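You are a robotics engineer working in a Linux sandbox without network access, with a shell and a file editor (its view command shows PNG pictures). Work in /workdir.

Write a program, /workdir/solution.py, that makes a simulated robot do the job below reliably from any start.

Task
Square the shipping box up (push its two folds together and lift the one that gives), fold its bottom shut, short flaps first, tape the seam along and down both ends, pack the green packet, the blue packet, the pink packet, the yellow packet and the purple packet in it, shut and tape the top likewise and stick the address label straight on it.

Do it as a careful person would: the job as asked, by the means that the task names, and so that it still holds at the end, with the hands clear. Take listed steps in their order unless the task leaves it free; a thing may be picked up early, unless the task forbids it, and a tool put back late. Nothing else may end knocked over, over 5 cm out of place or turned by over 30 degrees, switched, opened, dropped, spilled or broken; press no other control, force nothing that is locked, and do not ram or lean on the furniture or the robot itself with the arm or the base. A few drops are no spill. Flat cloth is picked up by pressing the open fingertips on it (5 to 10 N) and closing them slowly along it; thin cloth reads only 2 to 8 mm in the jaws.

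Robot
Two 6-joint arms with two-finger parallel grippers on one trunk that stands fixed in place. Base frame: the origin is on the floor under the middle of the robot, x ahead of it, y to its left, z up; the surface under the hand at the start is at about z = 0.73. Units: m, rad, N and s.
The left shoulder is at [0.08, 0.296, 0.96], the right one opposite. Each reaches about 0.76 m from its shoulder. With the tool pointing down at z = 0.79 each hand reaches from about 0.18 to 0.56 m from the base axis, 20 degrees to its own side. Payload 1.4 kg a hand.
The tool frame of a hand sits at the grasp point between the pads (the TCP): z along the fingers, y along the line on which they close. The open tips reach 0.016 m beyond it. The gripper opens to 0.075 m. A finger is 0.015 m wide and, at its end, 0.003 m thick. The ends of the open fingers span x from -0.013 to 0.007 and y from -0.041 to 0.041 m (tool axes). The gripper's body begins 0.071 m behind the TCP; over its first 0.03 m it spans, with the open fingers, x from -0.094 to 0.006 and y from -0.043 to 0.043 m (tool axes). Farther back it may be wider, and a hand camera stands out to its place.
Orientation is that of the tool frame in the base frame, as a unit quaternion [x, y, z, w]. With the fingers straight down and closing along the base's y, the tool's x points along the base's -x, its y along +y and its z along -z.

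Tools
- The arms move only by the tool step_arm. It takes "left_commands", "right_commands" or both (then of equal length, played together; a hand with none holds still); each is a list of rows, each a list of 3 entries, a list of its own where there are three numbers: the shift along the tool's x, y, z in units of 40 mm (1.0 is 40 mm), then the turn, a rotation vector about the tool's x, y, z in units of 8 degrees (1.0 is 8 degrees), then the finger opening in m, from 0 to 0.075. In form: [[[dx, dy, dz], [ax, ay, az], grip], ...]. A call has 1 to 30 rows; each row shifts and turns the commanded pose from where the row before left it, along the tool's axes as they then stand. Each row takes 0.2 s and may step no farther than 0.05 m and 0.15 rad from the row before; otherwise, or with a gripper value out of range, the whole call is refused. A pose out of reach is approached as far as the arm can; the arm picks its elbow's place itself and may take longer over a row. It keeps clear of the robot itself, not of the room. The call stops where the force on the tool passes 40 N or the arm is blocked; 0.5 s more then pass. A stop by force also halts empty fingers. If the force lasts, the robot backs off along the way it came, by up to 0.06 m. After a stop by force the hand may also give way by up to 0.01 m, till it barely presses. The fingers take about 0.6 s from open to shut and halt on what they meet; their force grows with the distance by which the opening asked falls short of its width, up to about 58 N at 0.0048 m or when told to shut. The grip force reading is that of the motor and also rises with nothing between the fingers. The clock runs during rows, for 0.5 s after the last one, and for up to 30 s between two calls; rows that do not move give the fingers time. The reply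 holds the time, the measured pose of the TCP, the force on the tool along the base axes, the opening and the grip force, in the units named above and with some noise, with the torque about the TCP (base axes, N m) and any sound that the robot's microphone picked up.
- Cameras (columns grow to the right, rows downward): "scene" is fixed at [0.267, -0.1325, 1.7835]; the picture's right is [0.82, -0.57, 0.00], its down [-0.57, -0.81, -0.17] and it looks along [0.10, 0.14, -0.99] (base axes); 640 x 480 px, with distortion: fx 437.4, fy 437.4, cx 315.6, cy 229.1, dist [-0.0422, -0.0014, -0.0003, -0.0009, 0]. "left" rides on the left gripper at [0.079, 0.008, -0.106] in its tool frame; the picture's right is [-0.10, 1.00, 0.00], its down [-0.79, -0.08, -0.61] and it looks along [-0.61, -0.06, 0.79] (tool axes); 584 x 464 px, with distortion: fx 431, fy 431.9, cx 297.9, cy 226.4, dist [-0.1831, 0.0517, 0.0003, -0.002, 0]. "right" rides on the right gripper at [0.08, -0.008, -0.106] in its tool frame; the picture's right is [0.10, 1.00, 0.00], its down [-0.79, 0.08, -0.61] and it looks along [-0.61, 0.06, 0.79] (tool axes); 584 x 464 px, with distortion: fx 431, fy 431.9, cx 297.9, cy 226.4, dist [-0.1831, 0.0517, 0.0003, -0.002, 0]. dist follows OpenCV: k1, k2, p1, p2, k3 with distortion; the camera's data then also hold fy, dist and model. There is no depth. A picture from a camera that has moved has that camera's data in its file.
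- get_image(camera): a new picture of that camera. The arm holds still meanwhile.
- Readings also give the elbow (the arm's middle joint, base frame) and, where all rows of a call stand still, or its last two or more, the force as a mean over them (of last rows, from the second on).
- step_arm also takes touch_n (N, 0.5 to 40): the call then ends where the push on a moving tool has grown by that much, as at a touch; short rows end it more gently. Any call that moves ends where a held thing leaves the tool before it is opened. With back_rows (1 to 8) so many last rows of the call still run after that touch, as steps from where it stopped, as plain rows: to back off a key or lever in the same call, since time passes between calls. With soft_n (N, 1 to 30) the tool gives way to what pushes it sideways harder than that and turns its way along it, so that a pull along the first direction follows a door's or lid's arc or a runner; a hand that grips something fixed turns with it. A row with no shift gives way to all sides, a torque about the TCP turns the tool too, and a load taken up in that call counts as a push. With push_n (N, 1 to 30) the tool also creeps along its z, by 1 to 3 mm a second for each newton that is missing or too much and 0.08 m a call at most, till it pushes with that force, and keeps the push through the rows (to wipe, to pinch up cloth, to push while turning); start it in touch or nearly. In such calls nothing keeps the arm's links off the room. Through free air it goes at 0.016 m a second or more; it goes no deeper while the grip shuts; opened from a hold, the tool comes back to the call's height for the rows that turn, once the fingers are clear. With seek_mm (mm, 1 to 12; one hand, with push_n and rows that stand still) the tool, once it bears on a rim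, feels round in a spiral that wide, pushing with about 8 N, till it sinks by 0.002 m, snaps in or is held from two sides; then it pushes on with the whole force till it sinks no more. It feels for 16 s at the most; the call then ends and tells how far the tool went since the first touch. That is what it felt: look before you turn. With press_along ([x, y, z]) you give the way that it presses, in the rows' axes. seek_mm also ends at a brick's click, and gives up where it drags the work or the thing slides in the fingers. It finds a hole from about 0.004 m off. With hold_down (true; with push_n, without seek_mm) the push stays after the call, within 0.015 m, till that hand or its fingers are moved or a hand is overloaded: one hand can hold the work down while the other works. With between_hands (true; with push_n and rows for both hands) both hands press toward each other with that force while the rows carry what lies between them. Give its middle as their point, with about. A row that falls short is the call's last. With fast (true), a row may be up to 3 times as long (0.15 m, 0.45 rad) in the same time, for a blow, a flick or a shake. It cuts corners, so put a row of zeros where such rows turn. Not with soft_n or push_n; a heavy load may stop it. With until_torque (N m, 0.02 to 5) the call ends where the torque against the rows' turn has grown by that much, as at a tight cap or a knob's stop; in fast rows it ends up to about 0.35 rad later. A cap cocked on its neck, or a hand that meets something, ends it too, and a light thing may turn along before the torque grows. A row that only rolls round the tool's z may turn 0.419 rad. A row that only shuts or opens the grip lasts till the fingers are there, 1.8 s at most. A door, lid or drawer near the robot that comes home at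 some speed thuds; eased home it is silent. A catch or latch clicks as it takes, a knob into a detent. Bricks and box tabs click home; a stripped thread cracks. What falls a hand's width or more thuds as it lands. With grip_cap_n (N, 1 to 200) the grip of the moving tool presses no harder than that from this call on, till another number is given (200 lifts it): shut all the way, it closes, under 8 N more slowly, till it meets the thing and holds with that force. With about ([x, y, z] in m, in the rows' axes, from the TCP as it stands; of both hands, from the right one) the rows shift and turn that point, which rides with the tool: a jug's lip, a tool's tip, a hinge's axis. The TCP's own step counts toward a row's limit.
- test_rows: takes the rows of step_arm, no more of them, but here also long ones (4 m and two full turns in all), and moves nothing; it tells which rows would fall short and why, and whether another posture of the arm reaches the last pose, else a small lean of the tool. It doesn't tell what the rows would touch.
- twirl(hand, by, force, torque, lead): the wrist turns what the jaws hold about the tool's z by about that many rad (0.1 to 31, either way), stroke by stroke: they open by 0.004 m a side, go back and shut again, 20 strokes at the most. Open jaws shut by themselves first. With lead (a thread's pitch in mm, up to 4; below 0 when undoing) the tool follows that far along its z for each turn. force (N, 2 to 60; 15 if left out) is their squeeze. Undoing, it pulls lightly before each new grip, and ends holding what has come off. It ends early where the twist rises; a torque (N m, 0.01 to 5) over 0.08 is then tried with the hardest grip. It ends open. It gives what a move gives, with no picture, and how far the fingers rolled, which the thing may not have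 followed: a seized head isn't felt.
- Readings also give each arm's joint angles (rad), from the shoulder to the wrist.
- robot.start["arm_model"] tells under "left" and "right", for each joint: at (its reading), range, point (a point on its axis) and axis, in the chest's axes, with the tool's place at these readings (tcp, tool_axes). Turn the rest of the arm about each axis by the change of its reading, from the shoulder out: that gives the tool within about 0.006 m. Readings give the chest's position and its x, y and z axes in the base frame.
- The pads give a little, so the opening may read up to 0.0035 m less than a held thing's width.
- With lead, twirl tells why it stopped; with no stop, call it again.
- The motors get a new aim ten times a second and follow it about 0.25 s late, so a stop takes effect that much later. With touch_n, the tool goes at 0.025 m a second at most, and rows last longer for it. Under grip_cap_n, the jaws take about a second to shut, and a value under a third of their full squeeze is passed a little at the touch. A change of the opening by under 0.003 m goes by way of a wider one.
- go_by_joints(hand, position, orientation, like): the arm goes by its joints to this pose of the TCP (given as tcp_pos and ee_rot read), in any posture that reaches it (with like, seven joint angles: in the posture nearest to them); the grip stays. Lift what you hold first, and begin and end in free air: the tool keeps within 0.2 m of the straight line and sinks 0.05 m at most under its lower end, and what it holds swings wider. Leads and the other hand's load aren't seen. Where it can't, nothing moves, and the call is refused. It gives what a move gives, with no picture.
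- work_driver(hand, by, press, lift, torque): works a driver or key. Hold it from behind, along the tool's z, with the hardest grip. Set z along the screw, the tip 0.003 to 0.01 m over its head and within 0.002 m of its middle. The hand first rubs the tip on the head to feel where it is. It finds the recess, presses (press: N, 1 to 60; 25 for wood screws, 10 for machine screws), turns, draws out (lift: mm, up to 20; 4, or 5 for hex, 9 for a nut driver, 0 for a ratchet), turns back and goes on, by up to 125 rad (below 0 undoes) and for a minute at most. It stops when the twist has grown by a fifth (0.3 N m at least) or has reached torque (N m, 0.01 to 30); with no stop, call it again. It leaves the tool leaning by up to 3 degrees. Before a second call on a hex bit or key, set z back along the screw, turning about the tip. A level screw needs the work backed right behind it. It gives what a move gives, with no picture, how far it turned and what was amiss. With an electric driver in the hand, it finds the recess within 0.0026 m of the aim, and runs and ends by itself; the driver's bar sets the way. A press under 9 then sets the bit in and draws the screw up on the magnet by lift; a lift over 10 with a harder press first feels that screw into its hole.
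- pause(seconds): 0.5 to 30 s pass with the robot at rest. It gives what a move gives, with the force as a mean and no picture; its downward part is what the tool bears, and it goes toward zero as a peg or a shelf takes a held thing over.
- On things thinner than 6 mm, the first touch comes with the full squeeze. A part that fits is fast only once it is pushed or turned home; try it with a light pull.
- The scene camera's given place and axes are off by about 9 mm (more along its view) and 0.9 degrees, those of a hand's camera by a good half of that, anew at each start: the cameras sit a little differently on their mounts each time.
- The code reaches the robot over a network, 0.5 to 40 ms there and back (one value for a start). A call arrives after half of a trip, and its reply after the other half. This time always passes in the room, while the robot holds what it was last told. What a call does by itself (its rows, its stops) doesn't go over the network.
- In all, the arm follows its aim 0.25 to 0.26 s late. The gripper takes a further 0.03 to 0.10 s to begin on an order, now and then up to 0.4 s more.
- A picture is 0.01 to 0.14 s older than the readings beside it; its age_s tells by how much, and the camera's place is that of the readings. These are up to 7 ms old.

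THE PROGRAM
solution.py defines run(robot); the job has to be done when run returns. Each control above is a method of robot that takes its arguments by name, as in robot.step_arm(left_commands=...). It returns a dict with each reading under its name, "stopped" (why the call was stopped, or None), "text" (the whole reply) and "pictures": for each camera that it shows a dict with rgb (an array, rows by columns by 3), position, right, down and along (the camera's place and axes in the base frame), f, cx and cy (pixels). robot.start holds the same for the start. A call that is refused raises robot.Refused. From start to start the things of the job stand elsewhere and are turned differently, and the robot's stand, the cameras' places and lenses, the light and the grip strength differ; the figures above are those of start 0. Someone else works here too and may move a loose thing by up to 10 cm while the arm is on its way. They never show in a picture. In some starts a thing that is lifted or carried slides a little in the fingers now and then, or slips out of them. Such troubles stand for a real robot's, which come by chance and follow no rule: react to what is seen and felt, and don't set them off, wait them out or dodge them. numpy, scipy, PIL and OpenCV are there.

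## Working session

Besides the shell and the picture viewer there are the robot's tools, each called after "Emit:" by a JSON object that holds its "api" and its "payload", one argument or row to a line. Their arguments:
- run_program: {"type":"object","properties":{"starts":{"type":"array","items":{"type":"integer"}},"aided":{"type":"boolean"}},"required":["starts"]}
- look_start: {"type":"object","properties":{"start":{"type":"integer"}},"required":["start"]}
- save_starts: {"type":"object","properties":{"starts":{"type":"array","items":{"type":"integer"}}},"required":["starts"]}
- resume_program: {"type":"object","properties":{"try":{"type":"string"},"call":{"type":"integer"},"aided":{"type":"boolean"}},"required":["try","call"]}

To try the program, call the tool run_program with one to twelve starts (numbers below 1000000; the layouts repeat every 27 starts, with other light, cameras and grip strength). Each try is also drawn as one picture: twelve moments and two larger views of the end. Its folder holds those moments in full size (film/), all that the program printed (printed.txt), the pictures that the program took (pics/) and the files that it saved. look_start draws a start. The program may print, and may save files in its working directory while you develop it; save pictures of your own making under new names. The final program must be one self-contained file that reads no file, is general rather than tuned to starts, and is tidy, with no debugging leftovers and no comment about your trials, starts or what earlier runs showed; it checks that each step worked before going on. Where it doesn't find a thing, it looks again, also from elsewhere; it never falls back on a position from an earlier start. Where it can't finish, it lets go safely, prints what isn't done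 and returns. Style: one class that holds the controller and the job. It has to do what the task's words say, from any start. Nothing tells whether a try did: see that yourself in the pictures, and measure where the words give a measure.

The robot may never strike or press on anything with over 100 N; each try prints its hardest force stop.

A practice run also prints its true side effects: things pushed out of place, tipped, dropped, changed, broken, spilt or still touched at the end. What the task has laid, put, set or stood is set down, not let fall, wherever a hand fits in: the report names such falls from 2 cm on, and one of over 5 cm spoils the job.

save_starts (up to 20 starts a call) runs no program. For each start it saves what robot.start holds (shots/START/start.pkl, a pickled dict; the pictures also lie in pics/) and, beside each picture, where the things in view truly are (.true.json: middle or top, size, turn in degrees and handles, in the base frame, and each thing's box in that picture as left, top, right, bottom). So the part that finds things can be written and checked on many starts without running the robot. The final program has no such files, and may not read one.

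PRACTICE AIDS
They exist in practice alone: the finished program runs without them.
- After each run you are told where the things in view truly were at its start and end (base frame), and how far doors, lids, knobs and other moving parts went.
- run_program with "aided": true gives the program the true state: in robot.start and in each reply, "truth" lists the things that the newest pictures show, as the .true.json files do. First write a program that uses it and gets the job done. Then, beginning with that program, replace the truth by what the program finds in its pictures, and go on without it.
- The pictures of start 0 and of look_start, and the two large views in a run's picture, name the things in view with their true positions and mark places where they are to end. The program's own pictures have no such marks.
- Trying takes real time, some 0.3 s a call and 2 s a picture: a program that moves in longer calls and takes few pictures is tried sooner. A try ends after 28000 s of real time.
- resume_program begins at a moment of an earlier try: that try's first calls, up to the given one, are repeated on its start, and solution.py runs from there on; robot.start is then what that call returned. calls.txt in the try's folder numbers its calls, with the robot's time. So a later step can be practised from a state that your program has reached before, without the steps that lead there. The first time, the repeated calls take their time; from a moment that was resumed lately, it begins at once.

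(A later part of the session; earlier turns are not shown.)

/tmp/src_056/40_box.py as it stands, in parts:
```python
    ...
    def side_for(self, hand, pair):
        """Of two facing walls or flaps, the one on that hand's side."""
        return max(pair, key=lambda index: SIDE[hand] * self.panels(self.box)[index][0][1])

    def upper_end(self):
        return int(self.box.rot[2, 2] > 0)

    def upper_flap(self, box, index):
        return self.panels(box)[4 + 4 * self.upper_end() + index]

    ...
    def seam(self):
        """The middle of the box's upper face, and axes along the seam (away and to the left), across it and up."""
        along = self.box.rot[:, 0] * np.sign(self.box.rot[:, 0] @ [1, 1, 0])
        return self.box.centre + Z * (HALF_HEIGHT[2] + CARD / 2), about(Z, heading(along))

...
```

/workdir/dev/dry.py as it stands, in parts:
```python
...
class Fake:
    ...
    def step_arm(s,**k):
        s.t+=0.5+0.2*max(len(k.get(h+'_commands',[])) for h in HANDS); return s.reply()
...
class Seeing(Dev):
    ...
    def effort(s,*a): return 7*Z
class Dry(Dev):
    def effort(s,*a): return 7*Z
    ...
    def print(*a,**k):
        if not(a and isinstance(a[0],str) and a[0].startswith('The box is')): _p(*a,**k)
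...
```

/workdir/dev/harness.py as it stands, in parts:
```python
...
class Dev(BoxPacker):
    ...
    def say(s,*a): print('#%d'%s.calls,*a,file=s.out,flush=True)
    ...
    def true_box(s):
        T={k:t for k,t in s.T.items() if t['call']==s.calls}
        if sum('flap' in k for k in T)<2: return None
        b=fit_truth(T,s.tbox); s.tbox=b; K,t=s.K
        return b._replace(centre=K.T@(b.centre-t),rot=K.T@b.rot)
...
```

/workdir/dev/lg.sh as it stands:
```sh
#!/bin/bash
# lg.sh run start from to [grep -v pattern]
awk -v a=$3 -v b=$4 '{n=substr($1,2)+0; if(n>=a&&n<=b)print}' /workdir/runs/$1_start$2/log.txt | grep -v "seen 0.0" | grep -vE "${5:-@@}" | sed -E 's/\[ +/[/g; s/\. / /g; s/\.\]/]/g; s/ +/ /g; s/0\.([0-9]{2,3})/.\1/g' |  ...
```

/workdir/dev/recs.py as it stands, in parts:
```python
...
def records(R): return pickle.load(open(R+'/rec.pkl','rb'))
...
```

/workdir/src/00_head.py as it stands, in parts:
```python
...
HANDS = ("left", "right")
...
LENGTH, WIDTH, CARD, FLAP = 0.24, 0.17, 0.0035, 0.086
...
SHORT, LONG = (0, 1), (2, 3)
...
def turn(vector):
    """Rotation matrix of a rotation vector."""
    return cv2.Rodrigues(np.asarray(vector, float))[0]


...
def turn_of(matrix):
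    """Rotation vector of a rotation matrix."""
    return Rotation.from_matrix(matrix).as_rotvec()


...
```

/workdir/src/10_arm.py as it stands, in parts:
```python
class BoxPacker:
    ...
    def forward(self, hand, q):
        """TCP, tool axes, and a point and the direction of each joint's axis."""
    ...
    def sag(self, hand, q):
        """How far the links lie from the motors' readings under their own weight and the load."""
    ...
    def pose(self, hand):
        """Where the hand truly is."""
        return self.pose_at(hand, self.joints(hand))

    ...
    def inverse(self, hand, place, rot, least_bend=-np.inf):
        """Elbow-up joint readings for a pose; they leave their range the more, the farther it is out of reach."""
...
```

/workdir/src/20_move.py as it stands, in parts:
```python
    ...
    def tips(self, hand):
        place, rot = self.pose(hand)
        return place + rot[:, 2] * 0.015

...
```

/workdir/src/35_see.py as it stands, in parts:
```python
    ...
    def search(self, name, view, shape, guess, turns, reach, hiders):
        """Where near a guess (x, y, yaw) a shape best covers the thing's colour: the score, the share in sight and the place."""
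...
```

```bash
cd /workdir; cat > /tmp/a.py <<'E'
import re,glob
for R in sorted(glob.glob('runs/05[6-9]_start*')+glob.glob('runs/060_start*')):
    try: L=open(R+'/log.txt').read().split('\n')
    except: continue
    def T(i):
        for l in L[i+1:i+4]:
            m=re.search(r'T box .*? d(\[.*?\]) rot(\[.*?\]) skew (\d+) (\S+) (\S+) (\S+) (\S+)',l)
            if m: return m
    o=''
    for i,l in enumerate(L):
        m=re.match(r'#\d+ +fold_short ([\d.]+) *$',l)
        if m and T(i):
            t=T(i); j=[k for k in range(i+1,i+6) if 'fold_short' in L[k]][0]; u=T(j)
            t0=float(re.match(r'#\d+ +fold_short ([\d.]+)',[x for x in L[i-5:i] if ' fold_short' in x][-1])[1])
            o+='\n   hold %.0f %s/%s -> %s/%s skew %s'%(float(m[1])-t0,t[4],t[5],u[4],u[5],u[3])
        if 'APPROACH fold_long' in l:
            p=[x for x in L[:i] if 'T box' in x][-1]; m=re.search(r'skew (\d+) (\S+) (\S+) (\S+) (\S+)',p)
            js=[k for k in range(i+1,min(len(L),i+22)) if re.match(r'#\d+ +fold_long',L[k])]
            if js and T(js[0]):
                u=T(js[0]); o+=' | before sk%s %s/%s -> sk%s %s/%s long %s/%s d%s'%(m[1],m[2],m[3],u[3],u[4],u[5],u[6],u[7],re.sub(r'[ .]+',' ',u[1]))
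    if o: print(R[5:],o)
E
python3 /tmp/a.py | cut -c1-260
```

```text
056_start0 
   hold 10 153/142 -> 93/86 skew 88 | before sk88 93/86 -> sk89 93/88 long 51/47 d[ 7 3 -0 ]
   hold 10 148/149 -> 90/91 skew 90 | before sk90 90/91 -> sk90 90/90 long 54/49 d[3 3 0 ]
056_start10 
   hold 10 148/144 -> 90/87 skew 88 | before sk92 90/87 -> sk90 90/87 long 54/42 d[ 4 8 -0 ]
056_start13 
   hold 11 149/144 -> 90/87 skew 88 | before sk88 90/87 -> sk88 90/88 long 54/41 d[ 0 10 -0 ]
056_start17 
   hold 10 151/145 -> 91/88 skew 92 | before sk92 91/88 -> sk91 91/89 long 53/44 d[ 0 10 -0 ]
056_start20 
   hold 10 149/147 -> 91/89 skew 90 | before sk90 91/89 -> sk90 91/89 long 51/47 d[ 2 2 -0 ] | before sk90 90/90 -> sk90 90/90 long 90/90 d[ 1 2 -0 ]
056_start22 
   hold 10 151/143 -> 92/87 skew 90 | before sk90 92/87 -> sk90 92/87 long 52/47 d[ 1 8 -0 ]
056_start24 
   hold 10 148/147 -> 90/89 skew 90 | before sk90 90/89 -> sk88 90/89 long 23/9 d[-51 59 -0 ]
056_start3 
   hold 10 154/150 -> 93/91 skew 88 | before sk89 93/90 -> sk88 93/90 long 51/45 d[ 1 10 -0 ]
   hold 10 148/150 -> 90/91 skew 88 | before sk88 89/91 -> sk88 89/91 long 48/48 d[0 0 0 ]
056_start5 
   hold 11 150/145 -> 91/88 skew 92 | before sk92 91/88 -> sk92 91/89 long 56/38 d[-5 12 -0 ]
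   hold 10 148/143 -> 90/87 skew 92 | before sk92 90/87 -> sk92 89/89 long 49/51 d[4 0 0 ]
057_start1 
   hold 10 151/146 -> 92/88 skew 90 | before sk90 92/88 -> sk89 92/88 long 53/48 d[ 1 8 -0 ] | before sk91 91/88 -> sk89 91/89 long 61/65 d[-2 2 -0 ] | before sk91 91/88 -> sk90 91/88 long 60/66 d[-3 -0 -0 ] | before sk89 91/88 -> sk88 91/89 long 58/62 d[-0 0 
057_start10 
   hold 10 153/142 -> 93/86 skew 88 | before sk92 93/86 -> sk90 93/88 long 53/42 d[ 4 3 -0 ] | before sk90 92/87 -> sk89 92/89 long 62/64 d[-2 3 -0 ] | before sk90 92/88 -> sk90 92/88 long 59/62 d[-0 3 -0 ] | before sk90 92/88 -> sk90 92/88 long 59/64 d[-1 1 -
057_start13 
   hold 10 148/147 -> 90/89 skew 91 | before sk91 90/89 -> sk91 90/89 long 54/46 d[-3 13 -0 ]
   hold 10 148/150 -> 90/91 skew 91 | before sk91 89/91 -> sk91 89/91 long 49/50 d[ 0 -0 0 ]
057_start17 
   hold 10 149/149 -> 91/91 skew 92 | before sk91 90/91 -> sk92 90/91 long 52/48 d[-1 12 -0 ]
   hold 10 150/150 -> 91/91 skew 92 | before sk92 91/91 -> sk92 91/91 long 49/50 d[1 1 0 ] | before sk92 90/90 -> sk92 90/90 long 60/66 d[-0 2 0 ] | before sk92 90/90 -> sk92 90/90 long 56/67 d[0 2 0 ] | before sk92 90/90 -> sk92 90/90 long 55/69 d[0 1 0 ]
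057_start2 
   hold 10 150/150 -> 91/91 skew 92 | before sk91 91/91 -> sk92 91/91 long 53/45 d[-1 9 -0 ]
   hold 10 148/147 -> 90/89 skew 92 | before sk92 90/89 -> sk92 90/89 long 50/48 d[3 3 0 ]
057_start20 
   hold 10 147/147 -> 90/89 skew 92 | before sk91 89/89 -> sk92 89/89 long 51/46 d[ 1 7 -0 ] | before sk92 90/90 -> sk92 90/90 long 90/90 d[ 3 0 -0 ]
057_start22 
   hold 10 149/147 -> 90/90 skew 92 | before sk90 90/89 -> sk92 90/89 long 52/50 d[ 1 5 -0 ]
057_start24 
   hold 11 34/30 -> 27/16 skew 85
060_start109 
   hold 10 152/147 -> 92/89 skew 91 | before sk89 92/88 -> sk88 92/89 long 50/49 d[ 5 6 -0 ]
060_start112 
   hold 10 146/146 -> 89/89 skew 89 | before sk89 88/88 -> sk90 88/88 long 50/55 d[ 7 -1 -0 ]
   hold 11 135/147 -> 82/89 skew 90 | before sk90 82/89 -> sk90 82/89 long 20/20 d[ 35 -18 0 ]
060_start114 
   hold 10 154/144 -> 94/88 skew 92 | before sk92 94/88 -> sk92 94/89 long 56/45 d[-3 6 -0 ]
   hold 11 145/150 -> 88/91 skew 92 | before sk92 88/91 -> sk92 89/91 long 54/50 d[ 2 -1 0 ] | before sk92 90/91 -> sk92 90/91 long 90/90 d[2 0 0 ]
060_start116 
   hold 10 151/143 -> 92/87 skew 89 | before sk89 92/87 -> sk90 92/88 long 54/46 d[-2 12 -0 ]
   hold 10 146/150 -> 88/91 skew 90 | before sk90 88/91 -> sk90 88/91 long 50/41 d[1 6 0 ]
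060_start117 
   hold 10 150/146 -> 91/88 skew 90 | before sk90 91/88 -> sk91 91/89 long 54/47 d[-3 13 -0 ]
   hold 11 43/-0 -> 26/1 skew 91 | before sk91 26/1 -> sk91 26/1 long 3/2 d[ 39 -26 0 ] | before sk91 25/1 -> sk91 25/1 long 3/2 d[ 33 -23 0 ] | before sk91 25/1 -> sk91 25/1 long 3/2 d[ 33 -13 1 ] | before sk91 25/1 -> sk91 25/1 long 3/2 d[ 42 -29 0 ] | befor
060_start118 
   hold 10 152/140 -> 92/85 skew 88 | before sk92 92/84 -> sk90 92/87 long 52/44 d[-1 10 -0 ] | before sk90 92/87 -> sk89 92/89 long 60/65 d[-1 6 -0 ]
060_start119 
   hold 11 146/147 -> 89/89 skew 91 | before sk90 89/89 -> sk92 89/89 long 57/41 d[-6 17 -0 ]
060_start120 
   hold 10 151/146 -> 92/89 skew 92 | before sk92 91/89 -> sk92 91/89 long 52/42 d[ 3 8 -0 ]
   hold 10 148/149 -> 90/90 skew 92 | before sk92 90/90 -> sk92 90/90 long 51/50 d[2 4 0 ]
060_start125 
   hold 11 149/146 -> 91/88 skew 92 | before sk90 91/88 -> sk91 91/88 long 53/43 d[-1 11 -0 ]
   hold 11 147/147 -> 89/89 skew 91 | before sk91 89/89 -> sk91 89/89 long 50/44 d[2 2 0 ]
060_start128 
   hold 11 148/149 -> 90/90 skew 92 | before sk92 89/90 -> sk91 89/90 long 38/59 d[ 11 -12 -0 ] | before sk89 89/90 -> sk88 89/90 long 61/66 d[-4 4 -0 ]
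060_start130 
   hold 10 148/144 -> 90/88 skew 90 | before sk90 90/87 -> sk88 89/87 long 36/14 d[-40 43 -0 ] | before sk88 89/87 -> sk88 89/87 long 37/11 d[-52 34 -0 ] | before sk88 89/87 -> sk88 89/87 long 30/10 d[-44 39 0 ]
060_start132 
   hold 11 150/155 -> 91/94 skew 91 | before sk91 91/94 -> sk92 91/94 long 54/46 d[-3 10 -0 ]
```

```bash
cd /workdir; grep -n "push = rot @" runs/05[3-7]_start*/solution.py | awk -F: '{print $1, $3}' | sed -E 's/_start[0-9]+//' | sort -u | cut -c1-230; grep -h "APPROACH fold_long" runs/056_start{24,5,13}/log.txt runs/060_start{119,116,117,128,109,112}/log.txt | cut -c1-170
```

```text
runs/053/solution.py                 push = rot @ [0, np.interp(angle, [0, 30, 60, 100], [0.1, 0.5, 0.5, 0.0]), -1] * np.interp(angle, *CREASE) * (k > 1)
runs/054/solution.py                 push = rot @ [0, np.interp(angle, [0, 30, 60, 100], [0.1, 0.5, 0.5, 0.0]), -1] * np.interp(angle, *CREASE) * (k > 1)
runs/055/solution.py                 push = rot @ [0, np.interp(angle, [0, 30, 60, 100], [0.1, 0.5, 0.5, 0.0]), -1] * np.interp(angle, *CREASE) * (k > 1)
runs/056/solution.py                 push = rot @ [0, np.interp(angle, [0, 30, 60, 100], [0.1, 0.5, 0.5, 0.0]), -1] * np.interp(angle, *CREASE) * (k > 1)
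runs/057/solution.py                 push = rot @ [0, np.interp(angle, [0, 30, 60, 100], [0.1, 0.5, 0.5, 0.0]), -1] * np.interp(angle, *CREASE) * (k > 1)
#144 APPROACH fold_long box right 0.82 [ 0.08 54.   44.27 55.   12.03] left 0.78 [127.14 -30.39  54.37  35.22  17.77  -7.85  39.33 -30.  ]
#124 APPROACH fold_long box right 0.72 [ 0.08 50.79 42.   56.76 12.92] left 0.80 [116.16 -17.16  58.32  41.58  -5.02 -18.25  37.52 -22.05]
#358 APPROACH fold_long box right 0.82 [ 0.08 52.17 43.48 55.   24.16] left 0.78 [94.73 -0.47 65.07 60.   39.27 11.78 20.82 -9.16]
#238 APPROACH fold_long box right 0.84 [ 0.08 50.71 46.05 74.6  11.43] left 0.79 [120.27 -27.62  40.58  59.98  36.22 -45.    15.44   0.2 ]
#124 APPROACH fold_long box right 0.79 [ 0.08 51.38 43.11 65.96 16.27] left 0.79 [122.62 -27.78  48.85  60.    20.98  11.45  20.52 -15.53]
#126 APPROACH fold_long box right 0.83 [ 0.08 52.48 45.24 64.7  15.9 ] left 0.77 [ 75.29  20.35  63.07  37.51  -9.41  19.74  38.87 -23.72]
#311 APPROACH fold_long box right 0.71 [ 0.08 50.85 42.   62.16 15.34] left 0.79 [105.    -7.95  48.36  46.66  23.94 -25.26  34.49   4.48]
#123 APPROACH fold_long box right 0.83 [ 0.08 54.   46.02 74.27 17.45] left 0.77 [135.91 -40.    60.27  38.83  12.03  30.26  37.6  -13.3 ]
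#349 APPROACH fold_long box right 0.50 [ 0.07 50.   42.   58.08 15.6 ] left 0.79 [105.   -17.73  65.79  60.    -3.62  17.32   8.35   3.69]
#380 APPROACH fold_long box right 0.64 [ 0.07 50.39 42.   62.68 11.86] left 0.78 [108.17 -17.2   66.3   59.65   6.39  45.    13.2   30.  ]
#411 APPROACH fold_long box right 0.50 [ 0.05 53.81 46.3  66.05 15.48] left 0.76 [ 46.09  40.    44.35  60.     4.34 -38.     5.72   2.07]
#428 APPROACH fold_long box right 0.60 [ 0.07 49.74 42.   65.54 14.17] left 0.79 [113.55 -24.46  61.2   60.    -5.07 -12.96  11.6   -8.25]
#448 APPROACH fold_long box right 0.28 [ 0.04 50.18 42.   55.   14.32] left 0.79 [118.91 -35.34  68.16  60.    29.13  35.82  -0.28  -4.09]
#468 APPROACH fold_long box right 0.37 [ 0.04 54.   42.   63.66 16.9 ] left 0.77 [62.48 21.97 46.16 60.   20.37 -8.41  3.11 27.59]
#486 APPROACH fold_long box right 0.35 [ 0.04 54.   44.81 56.96 14.82] left 0.62 [152.36 -40.    48.27  46.54  14.23  22.83 -15.47  12.96]
#160 APPROACH fold_long box right 0.59 [ 0.08 54.   42.   70.01 18.18] left 0.79 [ 54.06  39.94  61.51  60.     1.58  38.2   17.79 -20.56]
#292 APPROACH fold_long box right 0.68 [ 0.08 54.   42.   66.8  13.97] left 0.79 [111.96 -16.25  53.96  59.44   3.82  12.49  22.4   20.94]
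#156 APPROACH fold_long box right 0.83 [ 0.08 54.   45.25 64.22 10.81] left 0.78 [136.94 -40.    57.98  38.11  36.98 -39.45  39.7  -21.44]
#121 APPROACH fold_long box right 0.81 [ 0.08 52.43 43.46 66.52 14.96] left 0.78 [ 64.87  32.33  62.49  34.65  -0.78  45.    38.83 -29.95]
#327 APPROACH fold_long box right 0.50 [ 0.06 48.13 42.   69.16 10.21] left 0.80 [ 81.01   7.53  59.71  60.   -14.04 -38.    10.73 -16.93]
#345 APPROACH fold_long box right 0.35 [ 0.04 54.   45.77 76.69 13.28] left 0.61 [-108.6    15.74   53.41   53.86  -13.72   -1.57   36.     12.25]
#361 APPROACH fold_long box right 0.36 [ 0.04 54.   44.93 60.45 24.39] left 0.62 [107.34   1.78  58.41  44.52  17.7  -12.   -14.23 -18.16]
#377 APPROACH fold_long box right 0.36 [ 0.04 54.   45.14 83.32 15.34] left 0.63 [150.19 -40.    59.22  44.97  22.15  20.99 -13.76  24.27]
```

```bash
cd /workdir; cat dev/mk.py; sed -n 120,200p dev/harness.py; sed -n 120,126p runs/060_start130/calls.txt; cat src/40_box.py
```

```text
#!/usr/bin/env python3
"""mk.py [exp.py] [runs/X/ck_NN.pkl | runs/X@call] [stop=N] | final"""
import sys,glob,pickle,base64,zlib
src=''.join(open(f).read() for f in sorted(glob.glob('/workdir/src/*.py')))
saved=''; extra=''
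for a in sys.argv[1:]:
    if a.endswith('.py'): extra+=open(a).read()
    elif a.startswith('stop='): extra+='\nSTOP=%s\n'%a[5:]
    elif a!='final':
        if '@' in a:
            R,n=a.split('@'); n=int(n); d=pickle.load(open(R+'/ck_end.pkl','rb')); rec=[r for r in pickle.load(open(R+'/rec.pkl','rb')) if r['n']<=n]
            d.update(rec[-1]['snap']); d['state']=[x for x in rec if 'left_tcp_pos' in x['reply']][-1]['reply']
        else: d=pickle.load(open(a,'rb'))
        saved=base64.b64encode(zlib.compress(pickle.dumps(d))).decode(); print('resume at call',d['calls'])
if 'final' not in sys.argv: src=src.split('\n\ndef run(robot)')[0]+open('/workdir/dev/harness.py').read()+extra+'\nSAVED=%r\n'%saved
compile(src,'s','exec'); open('/workdir/solution.py','w').write(src)
        BoxPacker.get_bearings(s)
        s.say('edge %.3f'%s.edge,'leaflet',(s.fixed[len(FIXED)][0]-s.fixed[len(FIXED)][1]@[0,0,0.17]),'box',s.box.centre,'%.0f'%(heading(s.box.rot[:,0])-90),{k:v[0][:2].round(2).tolist() for k,v in s.things.items()})
        N=[k for k in s.things if TN[k] in s.T]
        if len(N)>3:
            A=np.array([s.things[k][0] for k in N]); B=np.array([s.T[TN[k]]['centre'] for k in N]); A[:,2]=B[:,2]=0
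            s.K=kabsch(np.vstack([A,A+Z]),np.vstack([B,B+Z])); s.say('frame yaw %.1f'%heading(s.K[0][:,0]),'errors',(np.linalg.norm(A@s.K[0].T+s.K[1]-B,axis=1)*1000).round(1))
    def locate(s,name,views,expected,reach,searched=None):
        f=BoxPacker.locate(s,name,views,expected,reach,searched)
        if name=='box' or len(views)>1 or reach>0.02 or f.seen>0.25 and (not f.sure or np.linalg.norm(f.pose[0]-expected[0])>0.005):
            e=''
            if s.K and name!='box':
                t=s.true_thing(name)
                if t: e='err %s %.0f'%(((f.pose[0]-t[0])*1000).round(0),(heading(f.pose[1][:,0])-t[1]+45)%90-45)
            elif s.K:
                b=s.true_box()
                if b: e='err %s rot%s skew %.0f/%.0f'%(((f.pose[0]-b.centre)*1000).round(0),np.degrees(turn_of(f.pose.rot@b.rot.T)).round(0),f.pose.skew,b.skew)
            s.say('    see',name,len(views),reach,'SURE' if f.sure else 'no','merit %.2f seen %.2f'%f[1:3],'off',((f.pose[0]-expected[0])*1000).round(0),e)
        return f
    def take_stock(s,name='box',closely=False):
        BoxPacker.take_stock(s,name,closely)
        if s.K: s.truths('take_stock')
    def approach(s,name,**c):
        s.say('APPROACH',sys._getframe(1).f_code.co_name,name,*['%s %.2f %s'%(h,x.score,'' if x.values is None else x.values.round(2)) for h,x in c.items()])
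        s.summary.append((sys._getframe(1).f_code.co_name,min(x.score for x in c.values())))
        BoxPacker.approach(s,name,**c)
    def find_spot(s,*a):
        t=time.process_time(); r=BoxPacker.find_spot(s,*a); s.say('SPOT',sys._getframe(1).f_code.co_name,'%.2f'%r[0],r[1],'room %.2f'%a[0](*r[1]),{h:round(float(c.score),2) for h,c in r[2].items()},'%.1fs'%(time.process_time()-t))
        s.summary.append(('spot',r[0])); return r
    def recover(s,keep_hold=False):
        s.say('RECOVER',keep_hold,bool(s.hold_down))
        try: BoxPacker.recover(s,keep_hold)
        except Exception as e:
            s.say('SETBACK in recover',e if isinstance(e,Setback) else traceback.format_exc()); raise
    def aim_tape(s):
        BoxPacker.aim_tape(s); s.say('VEER',s.veer,'room %.2f'%s.tape_room()); s.summary.append(('tape',s.tape_room()))
    def sight_gun(s,tol):
        h=s.gun_hold; r=BoxPacker.sight_gun(s,tol); o=''; t=s.K and s.T.get('red tape gun')
        if t and t['call']==s.calls:
            K,sh=s.K; c=K.T@(np.array(t['centre'])-sh); C,G=s.gun_pose(); u=(K.T@(np.array(t['handles'][0])-sh)-c)@G; piv=np.arctan2(-u[2],-u[0])
            o='true piv %.1f roller off %s'%(np.degrees(piv),(((c-C)@G+[0,0,0.139*piv])*1000).round(0))
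        s.say('SIGHT shift %.1f turned %.1f'%(r*1000,np.degrees(turn_of(s.gun_hold[1]@h[1].T))[1]),o); return r
    def plan_place(s,name,hand,held=0.0):
        r=BoxPacker.plan_place(s,name,hand,held); s.say('PLACE',name,hand,'held %.0f'%held,'%.2f'%r.score,r.values.round(3))
        if held: s.summary.append(('place',r.score))
        return r
    def drag(s,name,worth):
        a=s.things[name][0]; BoxPacker.drag(s,name,worth); s.say('DRAGGED',name,a[:2],s.things[name][0][:2])
    def bend(s,hand,pair):
        r=BoxPacker.bend(s,hand,pair); s.say('    bend',hand,'%.0f'%r); return r
def run(robot):
    saved=pickle.loads(zlib.decompress(base64.b64decode(SAVED))) if SAVED else None
    if saved and 'calls' not in saved: saved=saved.get(tuple(np.round(robot.start['pictures']['scene']['position'],3)))
    d=Dev(robot,saved)
    try: main(d)
    except KeyboardInterrupt: pass
    except Exception: print(traceback.format_exc()[-700:]); d.say(traceback.format_exc())
    finally:
        d.say('END t=%.0f cpu=%.0f'%(d.state['clock'],time.process_time()-d.cpu)); d.mark('end'); pickle.dump(d.records,open('rec.pkl','wb'))
STOP=99
def main(d): d.work()
120 291.3 s step_arm
121 291.3 s get_image
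122 301.7 s step_arm
123 304.3 s step_arm
124 304.4 s get_image
125 309.7 s step_arm
126 311.2 s step_arm

    # ---------------------------------------------------------------- the box's shape

    @staticmethod
    def panels(box):
        """Blocks of the four walls, the bottom's flaps and the top's. Axes: along the crease, away from it, outward."""
        lean = np.array([-np.cos(np.radians(box.skew)), np.sin(np.radians(box.skew)), 0])
        side = np.array([lean[1], -lean[0], 0])
        along, outward = np.array([lean, -lean, X, -X]), np.array([side, -side, -Y, Y])
        middle = np.array([X * LENGTH, -X * LENGTH, -lean * WIDTH, lean * WIDTH]) / 2 + outward * CARD / 2
        span = np.array([WIDTH, WIDTH, LENGTH, LENGTH]) / 2
        blocks = [(middle[i], np.column_stack([along[i], Z, outward[i]]), (span[i], HALF_HEIGHT[i], CARD / 2)) for i in range(4)]
        for end, up in enumerate((-Z, Z)):
            for i, angle in enumerate(np.radians(box.flaps[end])):
                away, face = up * np.cos(angle) - outward[i] * np.sin(angle), outward[i] * np.cos(angle) + up * np.sin(angle)
                blocks.append((middle[i] + up * HALF_HEIGHT[i] + away * FLAP / 2, np.column_stack([along[i], away, face]),
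                               (span[i] - 0.003, FLAP / 2, CARD / 2)))
        return [(box.centre + box.rot @ centre, box.rot @ rot, np.array(half)) for centre, rot, half in blocks]

    def set_on_table(self, box, lift=0.0):
        """The same box with its lowest corner on the table, or so far above it."""
        lowest = min(centre[2] - np.abs(rot[2]) @ half for centre, rot, half in self.panels(box))
        return box._replace(centre=box.centre + Z * (TABLE + lift - lowest))

    def lying_box(self, x, y, yaw, skew=2):
        """The open box on its front wall, with its bottom toward the robot."""
        return self.set_on_table(Box(np.array([x, y, 0.0]), about(Z, yaw) @ np.column_stack([Y, Z, X]), skew, np.zeros((2, 4))))

    def slid(self, x, y, swing, shares=(0, 0.25, 0.5, 0.75, 1)):
        """States of the box as it slides to a place, swinging round."""
        box = self.box
        return [box._replace(centre=box.centre + ([x, y, box.centre[2]] - box.centre) * share, rot=about(Z, swing * share) @ box.rot)
                for share in shares]

    def side_for(self, hand, pair):
        """Of two facing walls or flaps, the one on that hand's side."""
        return max(pair, key=lambda index: SIDE[hand] * self.panels(self.box)[index][0][1])

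    def upper_end(self):
        return int(self.box.rot[2, 2] > 0)

    def upper_flap(self, box, index):
        return self.panels(box)[4 + 4 * self.upper_end() + index]

    def flap_angle(self, pair):
        return self.box.flaps[self.upper_end(), pair[0]]

    def with_flaps(self, pair, angle):
        """The box with a pair of its upper flaps at an angle."""
        flaps = self.box.flaps.copy()
        flaps[self.upper_end(), pair] = angle
        return self.box._replace(flaps=flaps)

    def seam(self):
        """The middle of the box's upper face, and axes along the seam (away and to the left), across it and up."""
        along = self.box.rot[:, 0] * np.sign(self.box.rot[:, 0] @ [1, 1, 0])
        return self.box.centre + Z * (HALF_HEIGHT[2] + CARD / 2), about(Z, heading(along))

    def inside(self, along, across, height):
        middle, frame = self.seam()
        return np.r_[middle[:2], FLOOR] + frame @ [along, across, height]
```

```bash
cd /workdir; cat > dev/fine.py <<'E'
def fine(d,pair):
    b=d.true_box()
    if not b: return
    mid,F=d.seam(); o='   FINE d%s yaw %.0f tilt %.1f sk %.0f %s'%(((b.centre-d.box.centre)@F*1000).round(0),np.degrees(turn_of(b.rot@d.box.rot.T))[2],np.degrees(np.arccos(min(1,abs(b.rot[2,2])))),b.skew,' '.join('%.0f'%a for a in b.flaps[d.upper_end()]))
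    for h in HANDS:
        p,R=d.pose(h); c,rot,half=d.upper_flap(b,d.side_for(h,pair))
        P=(np.array([p+R@[x,y,0.016] for x in(-0.013,0.007) for y in(-0.003,0.003)])-c)@rot+Y*FLAP/2
        k=P[:,2].argmin(); f=d.effort(h)
        o+=' |%s on%s tip%s F%s'%(h[0],(P[k]*1000).round(0),((d.tips(h)-mid)@F*1000).round(0),(f@F).round(1))
    d.say(o)
E
python3 - <<'E'
import pickle,sys
exec(open('/workdir/dev/recs.py').read())
rec=records('/workdir/runs/060_start130'); kw=[r for r in rec if r['n']==125][0]['kw']
print(len(kw['left_commands']))
open('/workdir/dev/e40.py','w').write(open('/workdir/dev/fine.py').read()+'''
KW=%r
def main(d):
    poses={h:list(d.forward(h,d.aim[h])[:2]) for h in HANDS}
    for i in range(len(KW['left_commands'])):
        for h in HANDS:
            row=KW[h+'_commands'][i]; p,R=poses[h]; p=p+R@np.array(row[0])*0.04; R=R@turn(np.radians(np.array(row[1])*8)); poses[h]=[p,R]
            q=d.inverse(h,p,R); d.aim[h]=q+d.offset[h]+d.sag(h,q)
        d.state=d.robot.step_arm(left_commands=KW['left_commands'][i:i+1],right_commands=KW['right_commands'][i:i+1])
        fine(d,LONG)
'''%kw)
E
python3 dev/mk.py dev/e40.py runs/060_start130@124; ls runs | tail -3
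```

```text
16
resume at call 124
060_start128
060_start130
060_start132
```

Emit:
{"api": "resume_program", "payload": {
  "try": "060_start130",
  "call": 124,
  "aided": true
}}

```text
start 130: the program ran to its end; ended at 316 s after 16 calls; force stops 0; side effects: parcel back bottom is still touched; parcel front bottom is still touched; picture: runs/061_start130/film.png
truly, at the start (base frame, m): shipping box middle [0.411, 0.156, 0.732], turned -83.0 degrees; green packet middle [0.679, 0.279, 0.746], turned -82.0 degrees; shipping box inside top [0.367, 0.151, 0.818], turned -83.0 degrees; blue packet middle [0.686, 0.167, 0.745], turned -100.0 degrees; pink packet middle [0.671, 0.071, 0.742], turned -2.0 degrees; yellow packet middle [0.703, -0.078, 0.744], turned 161.0 degrees; purple packet middle [0.421, -0.203, 0.742], turned -27.0 degrees; address label middle [0.523, -0.191, 0.805], turned -96.0 degrees; shipping box left bottom flap middle [0.318, 0.18, 0.739], turned to 0.0 degrees (shut 90.0, open 0.0); shipping box left wall middle [0.407, 0.191, 0.739], turned to 2.0 degrees (shut 90.0, open 0.0); shipping box front bottom flap middle [0.318, 0.145, 0.732], turned to 0.0 degrees (shut 90.0, open 0.0); shipping box left top flap middle [0.496, 0.202, 0.739], turned to 0.0 degrees (shut 90.0, open 0.0); red rag middle [0.555, -0.638, 0.747]; shipping box front top flap middle [0.505, 0.168, 0.732], turned to 0.0 degrees (shut 90.0, open 0.0); shipping box back bottom flap middle [0.339, -0.024, 0.742], turned to 0.0 degrees (shut 90.0, open 0.0); shipping box back wall middle [0.432, -0.012, 0.742], turned to 178.0 degrees (shut 90.0, open 0.0)
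truly, at the end (base frame, m): shipping box middle [0.342, 0.154, 0.866], turned -144.0 degrees; green packet middle [0.679, 0.279, 0.746], turned -82.0 degrees; shipping box inside top [0.394, 0.085, 0.911], turned -144.0 degrees; blue packet middle [0.686, 0.167, 0.745], turned -100.0 degrees; pink packet middle [0.671, 0.071, 0.742], turned -2.0 degrees; yellow packet middle [0.703, -0.078, 0.744], turned 161.0 degrees; purple packet middle [0.421, -0.203, 0.742], turned -27.0 degrees; address label middle [0.523, -0.191, 0.805], turned -96.0 degrees; shipping box left bottom flap middle [0.455, 0.131, 0.914], turned to 89.5 degrees (shut 90.0, open 0.0); shipping box back bottom flap middle [0.425, 0.035, 0.949], turned to 41.7 degrees (shut 90.0, open 0.0); shipping box front bottom flap middle [0.363, 0.126, 0.942], turned to 54.6 degrees (shut 90.0, open 0.0); shipping box left wall middle [0.49, 0.156, 0.866], turned to 88.6 degrees (shut 90.0, open 0.0); shipping box back wall middle [0.442, 0.012, 0.866], turned to 91.4 degrees (shut 90.0, open 0.0); shipping box right bottom flap middle [0.329, 0.036, 0.915], turned to 88.0 degrees (shut 90.0, open 0.0); shipping box left top flap middle [0.49, 0.156, 0.777], turned to -0.0 degrees (shut 90.0, open 0.0); shipping box back top flap middle [0.442, 0.012, 0.773], turned to -0.2 degrees (shut 90.0, open 0.0)
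truly, parts that move: shipping box left bottom flap turns from 90 (shut) to 0 (open) degrees: 0 at the start, 0 to 147.6 on the way, 89.5 at the end; shipping box left wall turns from 90 (shut) to 0 (open) degrees: 2 at the start, 2 to 135 on the way, 88.6 at the end; shipping box front bottom flap turns from 90 (shut) to 0 (open) degrees: 0 at the start, 0 to 54.6 on the way, 54.6 at the end; shipping box left top flap turns from 90 (shut) to 0 (open) degrees: 0 at the start, 0 to 0 on the way, -0 at the end; shipping box front top flap turns from 90 (shut) to 0 (open) degrees: 0 at the start, 0 to 0.8 on the way, 0.7 at the end; shipping box back bottom flap turns from 90 (shut) to 0 (open) degrees: 0 at the start, 0 to 41.7 on the way, 41.7 at the end; shipping box back wall turns from 90 (shut) to 0 (open) degrees: 178 at the start, 45 to 178 on the way, 91.4 at the end; shipping box back top flap turns from 90 (shut) to 0 (open) degrees: 0 at the start, -0.2 to 0.6 on the way, -0.2 at the end
```

```bash
cd /workdir; grep FINE runs/061_start130/log.txt | sed -E 's/\[ +/[/g; s/\. / /g; s/\.\]/]/g; s/ +/ /g'
```

```text
#125 FINE d[2 0 -0] yaw 0 tilt 0.1 sk 90 90 87 0 0 |l on[77 81 11] tip[78 102 67] F[1.4 -2.6 -1.1] |r on[-77 76 9] tip[79 -100 61] F[0.5 -0.2 0.1]
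#126 FINE d[2 0 -0] yaw 0 tilt 0.0 sk 89 90 87 0 0 |l on[78 82 -0] tip[79 91 67] F[1.6 -3.3 -1.7] |r on[-77 78 1] tip[79 -91 64] F[0.8 0.3 -0.3]
#127 FINE d[2 0 -0] yaw 0 tilt 0.0 sk 89 90 87 4 3 |l on[79 82 -1] tip[80 86 68] F[0.7 -3 -1.8] |r on[-76 80 -0] tip[78 -86 65] F[0.7 1.7 -1.9]
#128 FINE d[3 0 -0] yaw 0 tilt 0.0 sk 89 90 87 7 6 |l on[78 82 -0] tip[80 81 68] F[0.5 -3.7 -1.4] |r on[-76 79 -0] tip[78 -82 64] F[0.7 3.1 -1.8]
#129 FINE d[3 1 -0] yaw 1 tilt 0.1 sk 88 90 87 11 10 |l on[79 83 -1] tip[80 76 68] F[0.1 -3.9 -1.1] |r on[-77 80 -0] tip[78 -77 65] F[0.8 4.4 -1.5]
#130 FINE d[4 -0 -0] yaw 1 tilt 0.1 sk 88 90 87 14 12 |l on[80 83 0] tip[80 72 67] F[-0.3 -4.7 -0.3] |r on[-73 60 -2] tip[79 -73 64] F[0.6 5.8 -0.9]
#131 FINE d[5 -1 -0] yaw 2 tilt 0.0 sk 88 90 87 17 14 |l on[80 83 -0] tip[80 68 66] F[-0.4 -4.8 -0.3] |r on[-73 61 -1] tip[81 -72 64] F[0.3 6.5 -1.3]
#132 FINE d[6 -2 -0] yaw 2 tilt 0.0 sk 88 90 87 20 15 |l on[68 67 -0] tip[80 65 65] F[-0.2 -5.9 -0.9] |r on[-73 61 -2] tip[82 -69 63] F[0.3 7 -1.1]
#133 FINE d[6 -0 -0] yaw 3 tilt 0.1 sk 88 90 87 25 16 |l on[68 68 1] tip[81 62 63] F[-0.1 -6.9 -1.2] |r on[-73 61 -3] tip[82 -65 63] F[0.2 7.3 -1.8]
#134 FINE d[6 2 0] yaw 4 tilt 0.1 sk 88 90 87 31 17 |l on[68 68 0] tip[79 59 59] F[-0.2 -6.6 -1.1] |r on[-73 60 -2] tip[83 -61 63] F[0.1 7.6 -1 ]
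#135 FINE d[6 2 -0] yaw 4 tilt 0.1 sk 88 90 87 36 20 |l on[71 64 1] tip[80 54 57] F[-0.3 -5.9 0.3] |r on[-73 61 -2] tip[83 -57 62] F[-0.3 7.7 -1.7]
#136 FINE d[6 2 -0] yaw 4 tilt 0.1 sk 88 90 87 40 23 |l on[71 66 0] tip[80 50 55] F[-0.6 -5.6 -0.1] |r on[-72 61 -3] tip[83 -54 61] F[0.2 7.9 -2.4]
#137 FINE d[6 2 -0] yaw 4 tilt 0.1 sk 88 90 88 43 27 |l on[71 66 1] tip[80 47 53] F[-1 -5.6 -0.6] |r on[-73 61 -3] tip[83 -49 58] F[-0 7.6 -2.5]
#138 FINE d[6 2 -0] yaw 4 tilt 0.1 sk 88 90 88 47 32 |l on[71 67 0] tip[81 43 50] F[-1 -5.1 -0.5] |r on[-73 61 -2] tip[83 -45 56] F[0.1 7.5 -3.3]
#139 FINE d[6 3 -0] yaw 4 tilt 0.1 sk 89 90 88 51 37 |l on[70 69 1] tip[80 39 48] F[-1 -5.3 -1.4] |r on[-72 62 -2] tip[83 -40 53] F[0.4 7.2 -3.8]
#140 FINE d[5 4 -0] yaw 4 tilt 0.1 sk 89 90 88 55 42 |l on[70 72 1] tip[81 35 45] F[-0.9 -5.3 -1.9] |r on[-73 61 -1] tip[83 -36 50] F[-0.4 6.8 -4.1]
```

```bash
cd /workdir; W=250 dev/lg.sh 060 112 305 390 "see (gun|label)|travel|RECOVER|PLACE" | sed -E 's/T box \[([^]]*)\] /T[\1] /' | awk '/T\[/{s=$0; sub(/^#[0-9]+/,"",s); if(s==p)next; p=s} {print}' | grep -vE "see box 1 (0.0|.01) no merit (-|\.)" | cut -c1-215 | head -80
```

```text
#305 see box 1 0.0 SURE merit 2.11 seen 1.00 off [0 0 0] err [-1 -2 0] rot[-0 0 1] skew 90/90
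#305 see purple 1 0.0 no merit 1.34 seen .89 off [2 -1 0] err [-2 -2 3] 0
#305 see purple 1 .01 no merit 1.42 seen .85 off [2 -0 0] err [-2 -2 3] 0
#305 see purple 1 0.5 no merit 1.15 seen .18 off [15 7 0] err [12 6 -34] -1
#305 see purple 1 0.5 SURE merit 2.00 seen .31 off [2 -13 0] err [-1 -14 -21] -0
#305 see purple 1 0.5 SURE merit 1.65 seen 1.00 off [-8 -16 0] err [-12 -18 -9] 2
#305 T[.334 .095 .782] d[1 2 -0] rot[0 -0 -1] skew 90 0 -0 1 0 gr[3 60 15] -1/3 bl[-34 -59 15] -1/5 pi[-2 -0 10] -6/3 ye[-0 45 44] 86/3 pu[-0 -43 39] 85/5
#306 see purple 1 0.0 no merit 1.29 seen .89 off [5 -1 0] err [1 -2 3] -0
#306 see purple 1 .01 no merit 1.30 seen .85 off [5 -1 0] err [2 -2 3] -0
#306 see purple 1 0.5 no merit 1.15 seen .18 off [15 7 0] err [12 5 -34] -1
#306 see purple 1 0.5 SURE merit 2.00 seen .31 off [2 -13 0] err [-1 -14 -21] -0
#306 see purple 1 0.5 SURE merit 1.67 seen 1.00 off [-8 -16 0] err [-12 -18 -9] 2
#306 STEP 10 sealing the top t=764 cpu=205
#307 see box 1 0.0 SURE merit 2.10 seen 1.00 off [0 0 0] err [-1 -2 0] rot[-0 0 1] skew 90/90
#307 APPROACH fold_short box right 1.00 [162.64 9.47 51.84 39.46 25.96 3.68 -7.44 -2.58] left 1.00 [162.19 16.31 40 39.39 18.05 -28.26 -7.54 -2.54]
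#310 see box 1 0.0 SURE merit 1.94 seen .96 off [-0 -0 0] err [-2 -2 -0] rot[-0 0 0] skew 90/90
#310 see box 1 .01 SURE merit 1.97 seen .96 off [-0 -0 0] err [-2 -2 -0] rot[-0 0 0] skew 90/90
#311 fold_short 781.5 |l [.335 .179 .791] e[1 -0 -1] 0.5d F[-0 3 -1] g0.1/45 |r [.335 .018 .797] e[3 11 6] 2.8d F[0 -4 -4] g0.0/46 
#311 T[.334 .095 .782] d[1 1 -0] rot[0 -0 -0] skew 90 135 147 1 0
#311 bend left 142
#311 bend right 131
#312 fold_short 792.1 
#312 T[.334 .095 .782] d[1 1 0] rot[0 -0 -0] skew 90 135 147 1 0
#313 fold_short 794.3 |l [.329 .178 .884] e[-2 0 -3] 0.5d F[-0 1 1] g0.1/46 |r [.333 .008 .883] e[2 -1 -3] 0.3d F[-0 -0 1] g0.0/45 
#313 T[.334 .095 .782] d[1 1 0] rot[0 -0 -1] skew 90 82 89 1 0
#314 see box 1 0.0 SURE merit 1.85 seen .47 off [-1 -2 0] err [-2 -4 -0] rot[-0 -0 1] skew 90/90
#314 see box 1 .01 SURE merit 1.91 seen .48 off [-1 -4 0] err [-2 -5 -0] rot[-0 -0 1] skew 90/90
#317 see box 1 0.0 SURE merit 2.04 seen 1.00 off [0 4 0] err [-2 -1 -0] rot[-0 0 1] skew 90/90
#317 T[.334 .095 .782] d[2 1 0] rot[0 -0 -1] skew 90 82 89 1 0 gr[3 60 14] -1/3 pi[-2 -0 10] -6/3 ye[-0 45 44] 86/3 pu[-0 -43 39] 85/5
#317 SPOT bring_box .49 [.411 .151 35.885] room 1.02 {'right': .49, 'left': 0.8, 'hold': 1.0} 66.9s
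#317 APPROACH steer box left 1.00 [.07 3.59]
#319 see box 1 0.0 SURE merit 2.60 seen .51 off [-2 -1 0] err [-4 -2 -0] rot[-0 0 -0] skew 90/90
#320 steer 838.4 |l [.244 .028 .913] e[-0 2 -1] 0.2d F[-0 0 -0] g40.0/0 
#320 T[.334 .095 .782] d[-77 -55 0] rot[0 -0 53] skew 90 82 89 1 0
#321 steer 839.9 |l [.244 .028 .913] e[-0 2 -1] 0.2d F[-0 0 -0] g2.5/59 
#321 T[.334 .095 .782] d[-77 -55 0] rot[0 -0 53] skew 90 82 89 0 0
#322 steer 843.0 |l [.299 .185 .913] e[-5 4 -1] 0.8d F[1 -0 -2] g2.5/59 
#322 T[.406 .156 .782] d[-6 5 0] rot[0 -0 0] skew 90 82 89 1 0
#323 steer 844.4 |l [.301 .183 .913] e[-3 3 -1] 0.4d F[0 -0 -1] g39.7/0 
#324 steer 845.5 |l [.305 .183 .958] e[0 3 -0] 0.3d F[-1 -0 2] g39.7/0 
#325 see box 1 0.0 SURE merit 2.43 seen .67 off [-7 4 0] err [-2 -1 -0] rot[-0 0 0] skew 90/90
#327 see box 1 0.0 SURE merit 2.52 seen 1.00 off [-1 -1 0] err [-2 -2 -0] rot[-0 0 0] skew 90/90
#327 T[.406 .156 .782] d[2 2 0] rot[0 -0 -0] skew 90 82 89 1 0 gr[3 61 14] 0/3 pi[-3 -0 10] -5/3 ye[-1 45 44] 87/3 pu[-0 -43 39] 85/5
#327 APPROACH fold_long box right .50 [.06 48.13 42 69.16 1.21] left .80 [81.01 7.53 59.71 60 -14.04 -38 1.73 -16.93]
#330 see box 1 0.0 SURE merit 2.58 seen 1.00 off [0 0 0] err [-2 -2 -0] rot[-0 0 0] skew 90/90
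#331 fold_long 868.6 |l [.423 .236 0.9 ] e[-2 6 10] 2.2d F[11 -14 -9] g0.0/46 |r [.523 .124 .898] e[45 -26 9] 8.0d F[-7 13 -6] g0.0/45 
#331 T[.439 .136 .782] d[35 -18 0] rot[-0 -0 9] skew 90 82 89 20 20
#331 bend left 37
#331 bend right 2
#332 fold_long 870.6 |l [.375 .29 .906] e[-2 -0 -3] 0.2d F[-0 -0 -1] g0.0/45 |r [.529 .087 .907] e[4 -1 1] 0.5d F[0 0 0] g0.0/45 
#332 T[.412 .145 .782] d[9 -9 0] rot[0 -0 5] skew 90 82 89 6 7
#332 SETBACK the long flaps catch on the short ones fold_long < seal
#333 recover 872.1 |l [.374 .291 .902] e[-2 1 -5] 0.2d F[1 -1 -1] g20.0/0 |r [.531 .088 .91 ] e[2 1 3] 0.7d F[-0 -0 -1] g20.1/0 
#334 back_off 873.5 |l [.36 .302 .929] e[1 1 -1] 0.5d F[-2 1 0] g20.0/0 
#335 back_off 874.8 |r [.537 .068 .922] e[3 2 -4] 0.2d F[0 -1 1] g20.1/0 
#338 see box 1 0.0 SURE merit 1.75 seen 1.00 off [7 -9 0] err [-2 0 -0] rot[-0 0 0] skew 90/90
#338 see box 1 0.0 SURE merit 1.79 seen 1.00 off [7 -9 0] err [-1 -0 -0] rot[-0 0 0] skew 90/90
#338 see box 1 0.0 no merit 1.42 seen 1.00 off [5 -7 0] err [-4 2 -0] rot[-0 0 -2] skew 90/90
#338 see box 1 0.0 SURE merit 1.79 seen 1.00 off [7 -9 0] err [-1 -0 -0] rot[-0 0 0] skew 90/90
#338 see box 1 .01 SURE merit 1.89 seen 1.00 off [7 -9 0] err [-2 -0 -0] rot[-0 0 0] skew 90/90
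#338 see box 1 .01 SURE merit 1.89 seen 1.00 off [7 -9 0] err [-2 -1 -0] rot[-0 0 0] skew 90/90
#338 see box 1 .01 SURE merit 1.71 seen 1.00 off [4 -7 0] err [-5 2 -0] rot[-0 0 2] skew 90/90
#338 see box 1 .01 SURE merit 1.89 seen 1.00 off [7 -9 0] err [-1 -0 -0] rot[-0 0 0] skew 90/90
#338 T[.412 .145 .782] d[1 0 0] rot[0 -0 -0] skew 90 82 89 6 7 gr[4 60 14] 0/3 pi[-3 -1 10] -5/3 ye[-0 45 44] 87/3 pu[-0 -43 39] 85/5
#338 SPOT bring_box .36 [.425 .08 32 ] room 1.20 {'right': .36, 'left': .61, 'hold': .97} 56.0s
#338 APPROACH carry_box box right 1.00 [67.48 -35 40 ] left .69 [88.54 25.07 24.84]
#341 see box 1 0.0 SURE merit 1.97 seen 1.00 off [0 -0 0] err [-1 -1 -0] rot[-0 0 0] skew 90/90
#341 see box 1 .01 SURE merit 1.98 seen 1.00 off [0 -0 0] err [-1 -1 -0] rot[-0 0 0] skew 90/90
#342 carry_box 924.3 |l [.345 .222 .787] e[3 1 -1] 0.3d F[7 -7 -3] g75.0/0 |r [.474 .065 .789] e[2 -2 -3] 0.3d F[-5 6 -0] g0.0/45 
#342 T[.415 .143 .782] d[-10 63 0] rot[-0 -0 10] skew 90 82 89 6 7
#343 carry_box 926.4 |l [.373 .17 .788] e[3 4 -1] 0.6d F[6 -10 -3] g75.0/0 |r [.475 -.006 .789] e[3 0 -3] 0.8d F[-4 5 0] g0.0/45 
#343 T[.429 .081 .782] d[4 1 0] rot[0 -0 0] skew 90 82 89 6 7
#344 carry_box 928.7 |l [.357 .188 .786] e[-0 0 -2] 0.4d F[-1 1 1] g75.0/0 |r [.487 -.028 .791] e[3 0 -1] 0.2d F[0 -0 0] g0.0/45 
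#345 see box 1 0.0 SURE merit 1.99 seen .99 off [3 1 0] err [-1 -0 -0] rot[-0 0 0] skew 90/90
#345 see box 1 .01 SURE merit 2.00 seen 1.00 off [3 1 0] err [-1 -0 -0] rot[-0 0 0] skew 90/90
#345 see box 1 .01 SURE merit 1.76 seen .95 off [17 -63 0] err [-1 0 -0] rot[-0 0 0] skew 90/90
#345 T[.429 .081 .782] d[1 0 0] rot[0 -0 -0] skew 90 82 89 6 7 gr[4 60 14] -0/3 pi[-2 -0 10] -5/3 ye[-1 45 44] 87/3 pu[0 -43 39] 86/5
#345 APPROACH fold_long box right .35 [.04 54 45.77 76.69 13.28] left .61 [-108.6 15.74 53.41 53.86 -13.72 -1.57 36 12.25]
#348 see box 1 0.0 SURE merit 1.71 seen .79 off [-17 14 0] err [-1 -1 -0] rot[0 0 -0] skew 90/90
#348 see box 1 .01 SURE merit 1.88 seen .81 off [-18 14 0] err [-2 -0 -0] rot[0 0 0] skew 90/90
```

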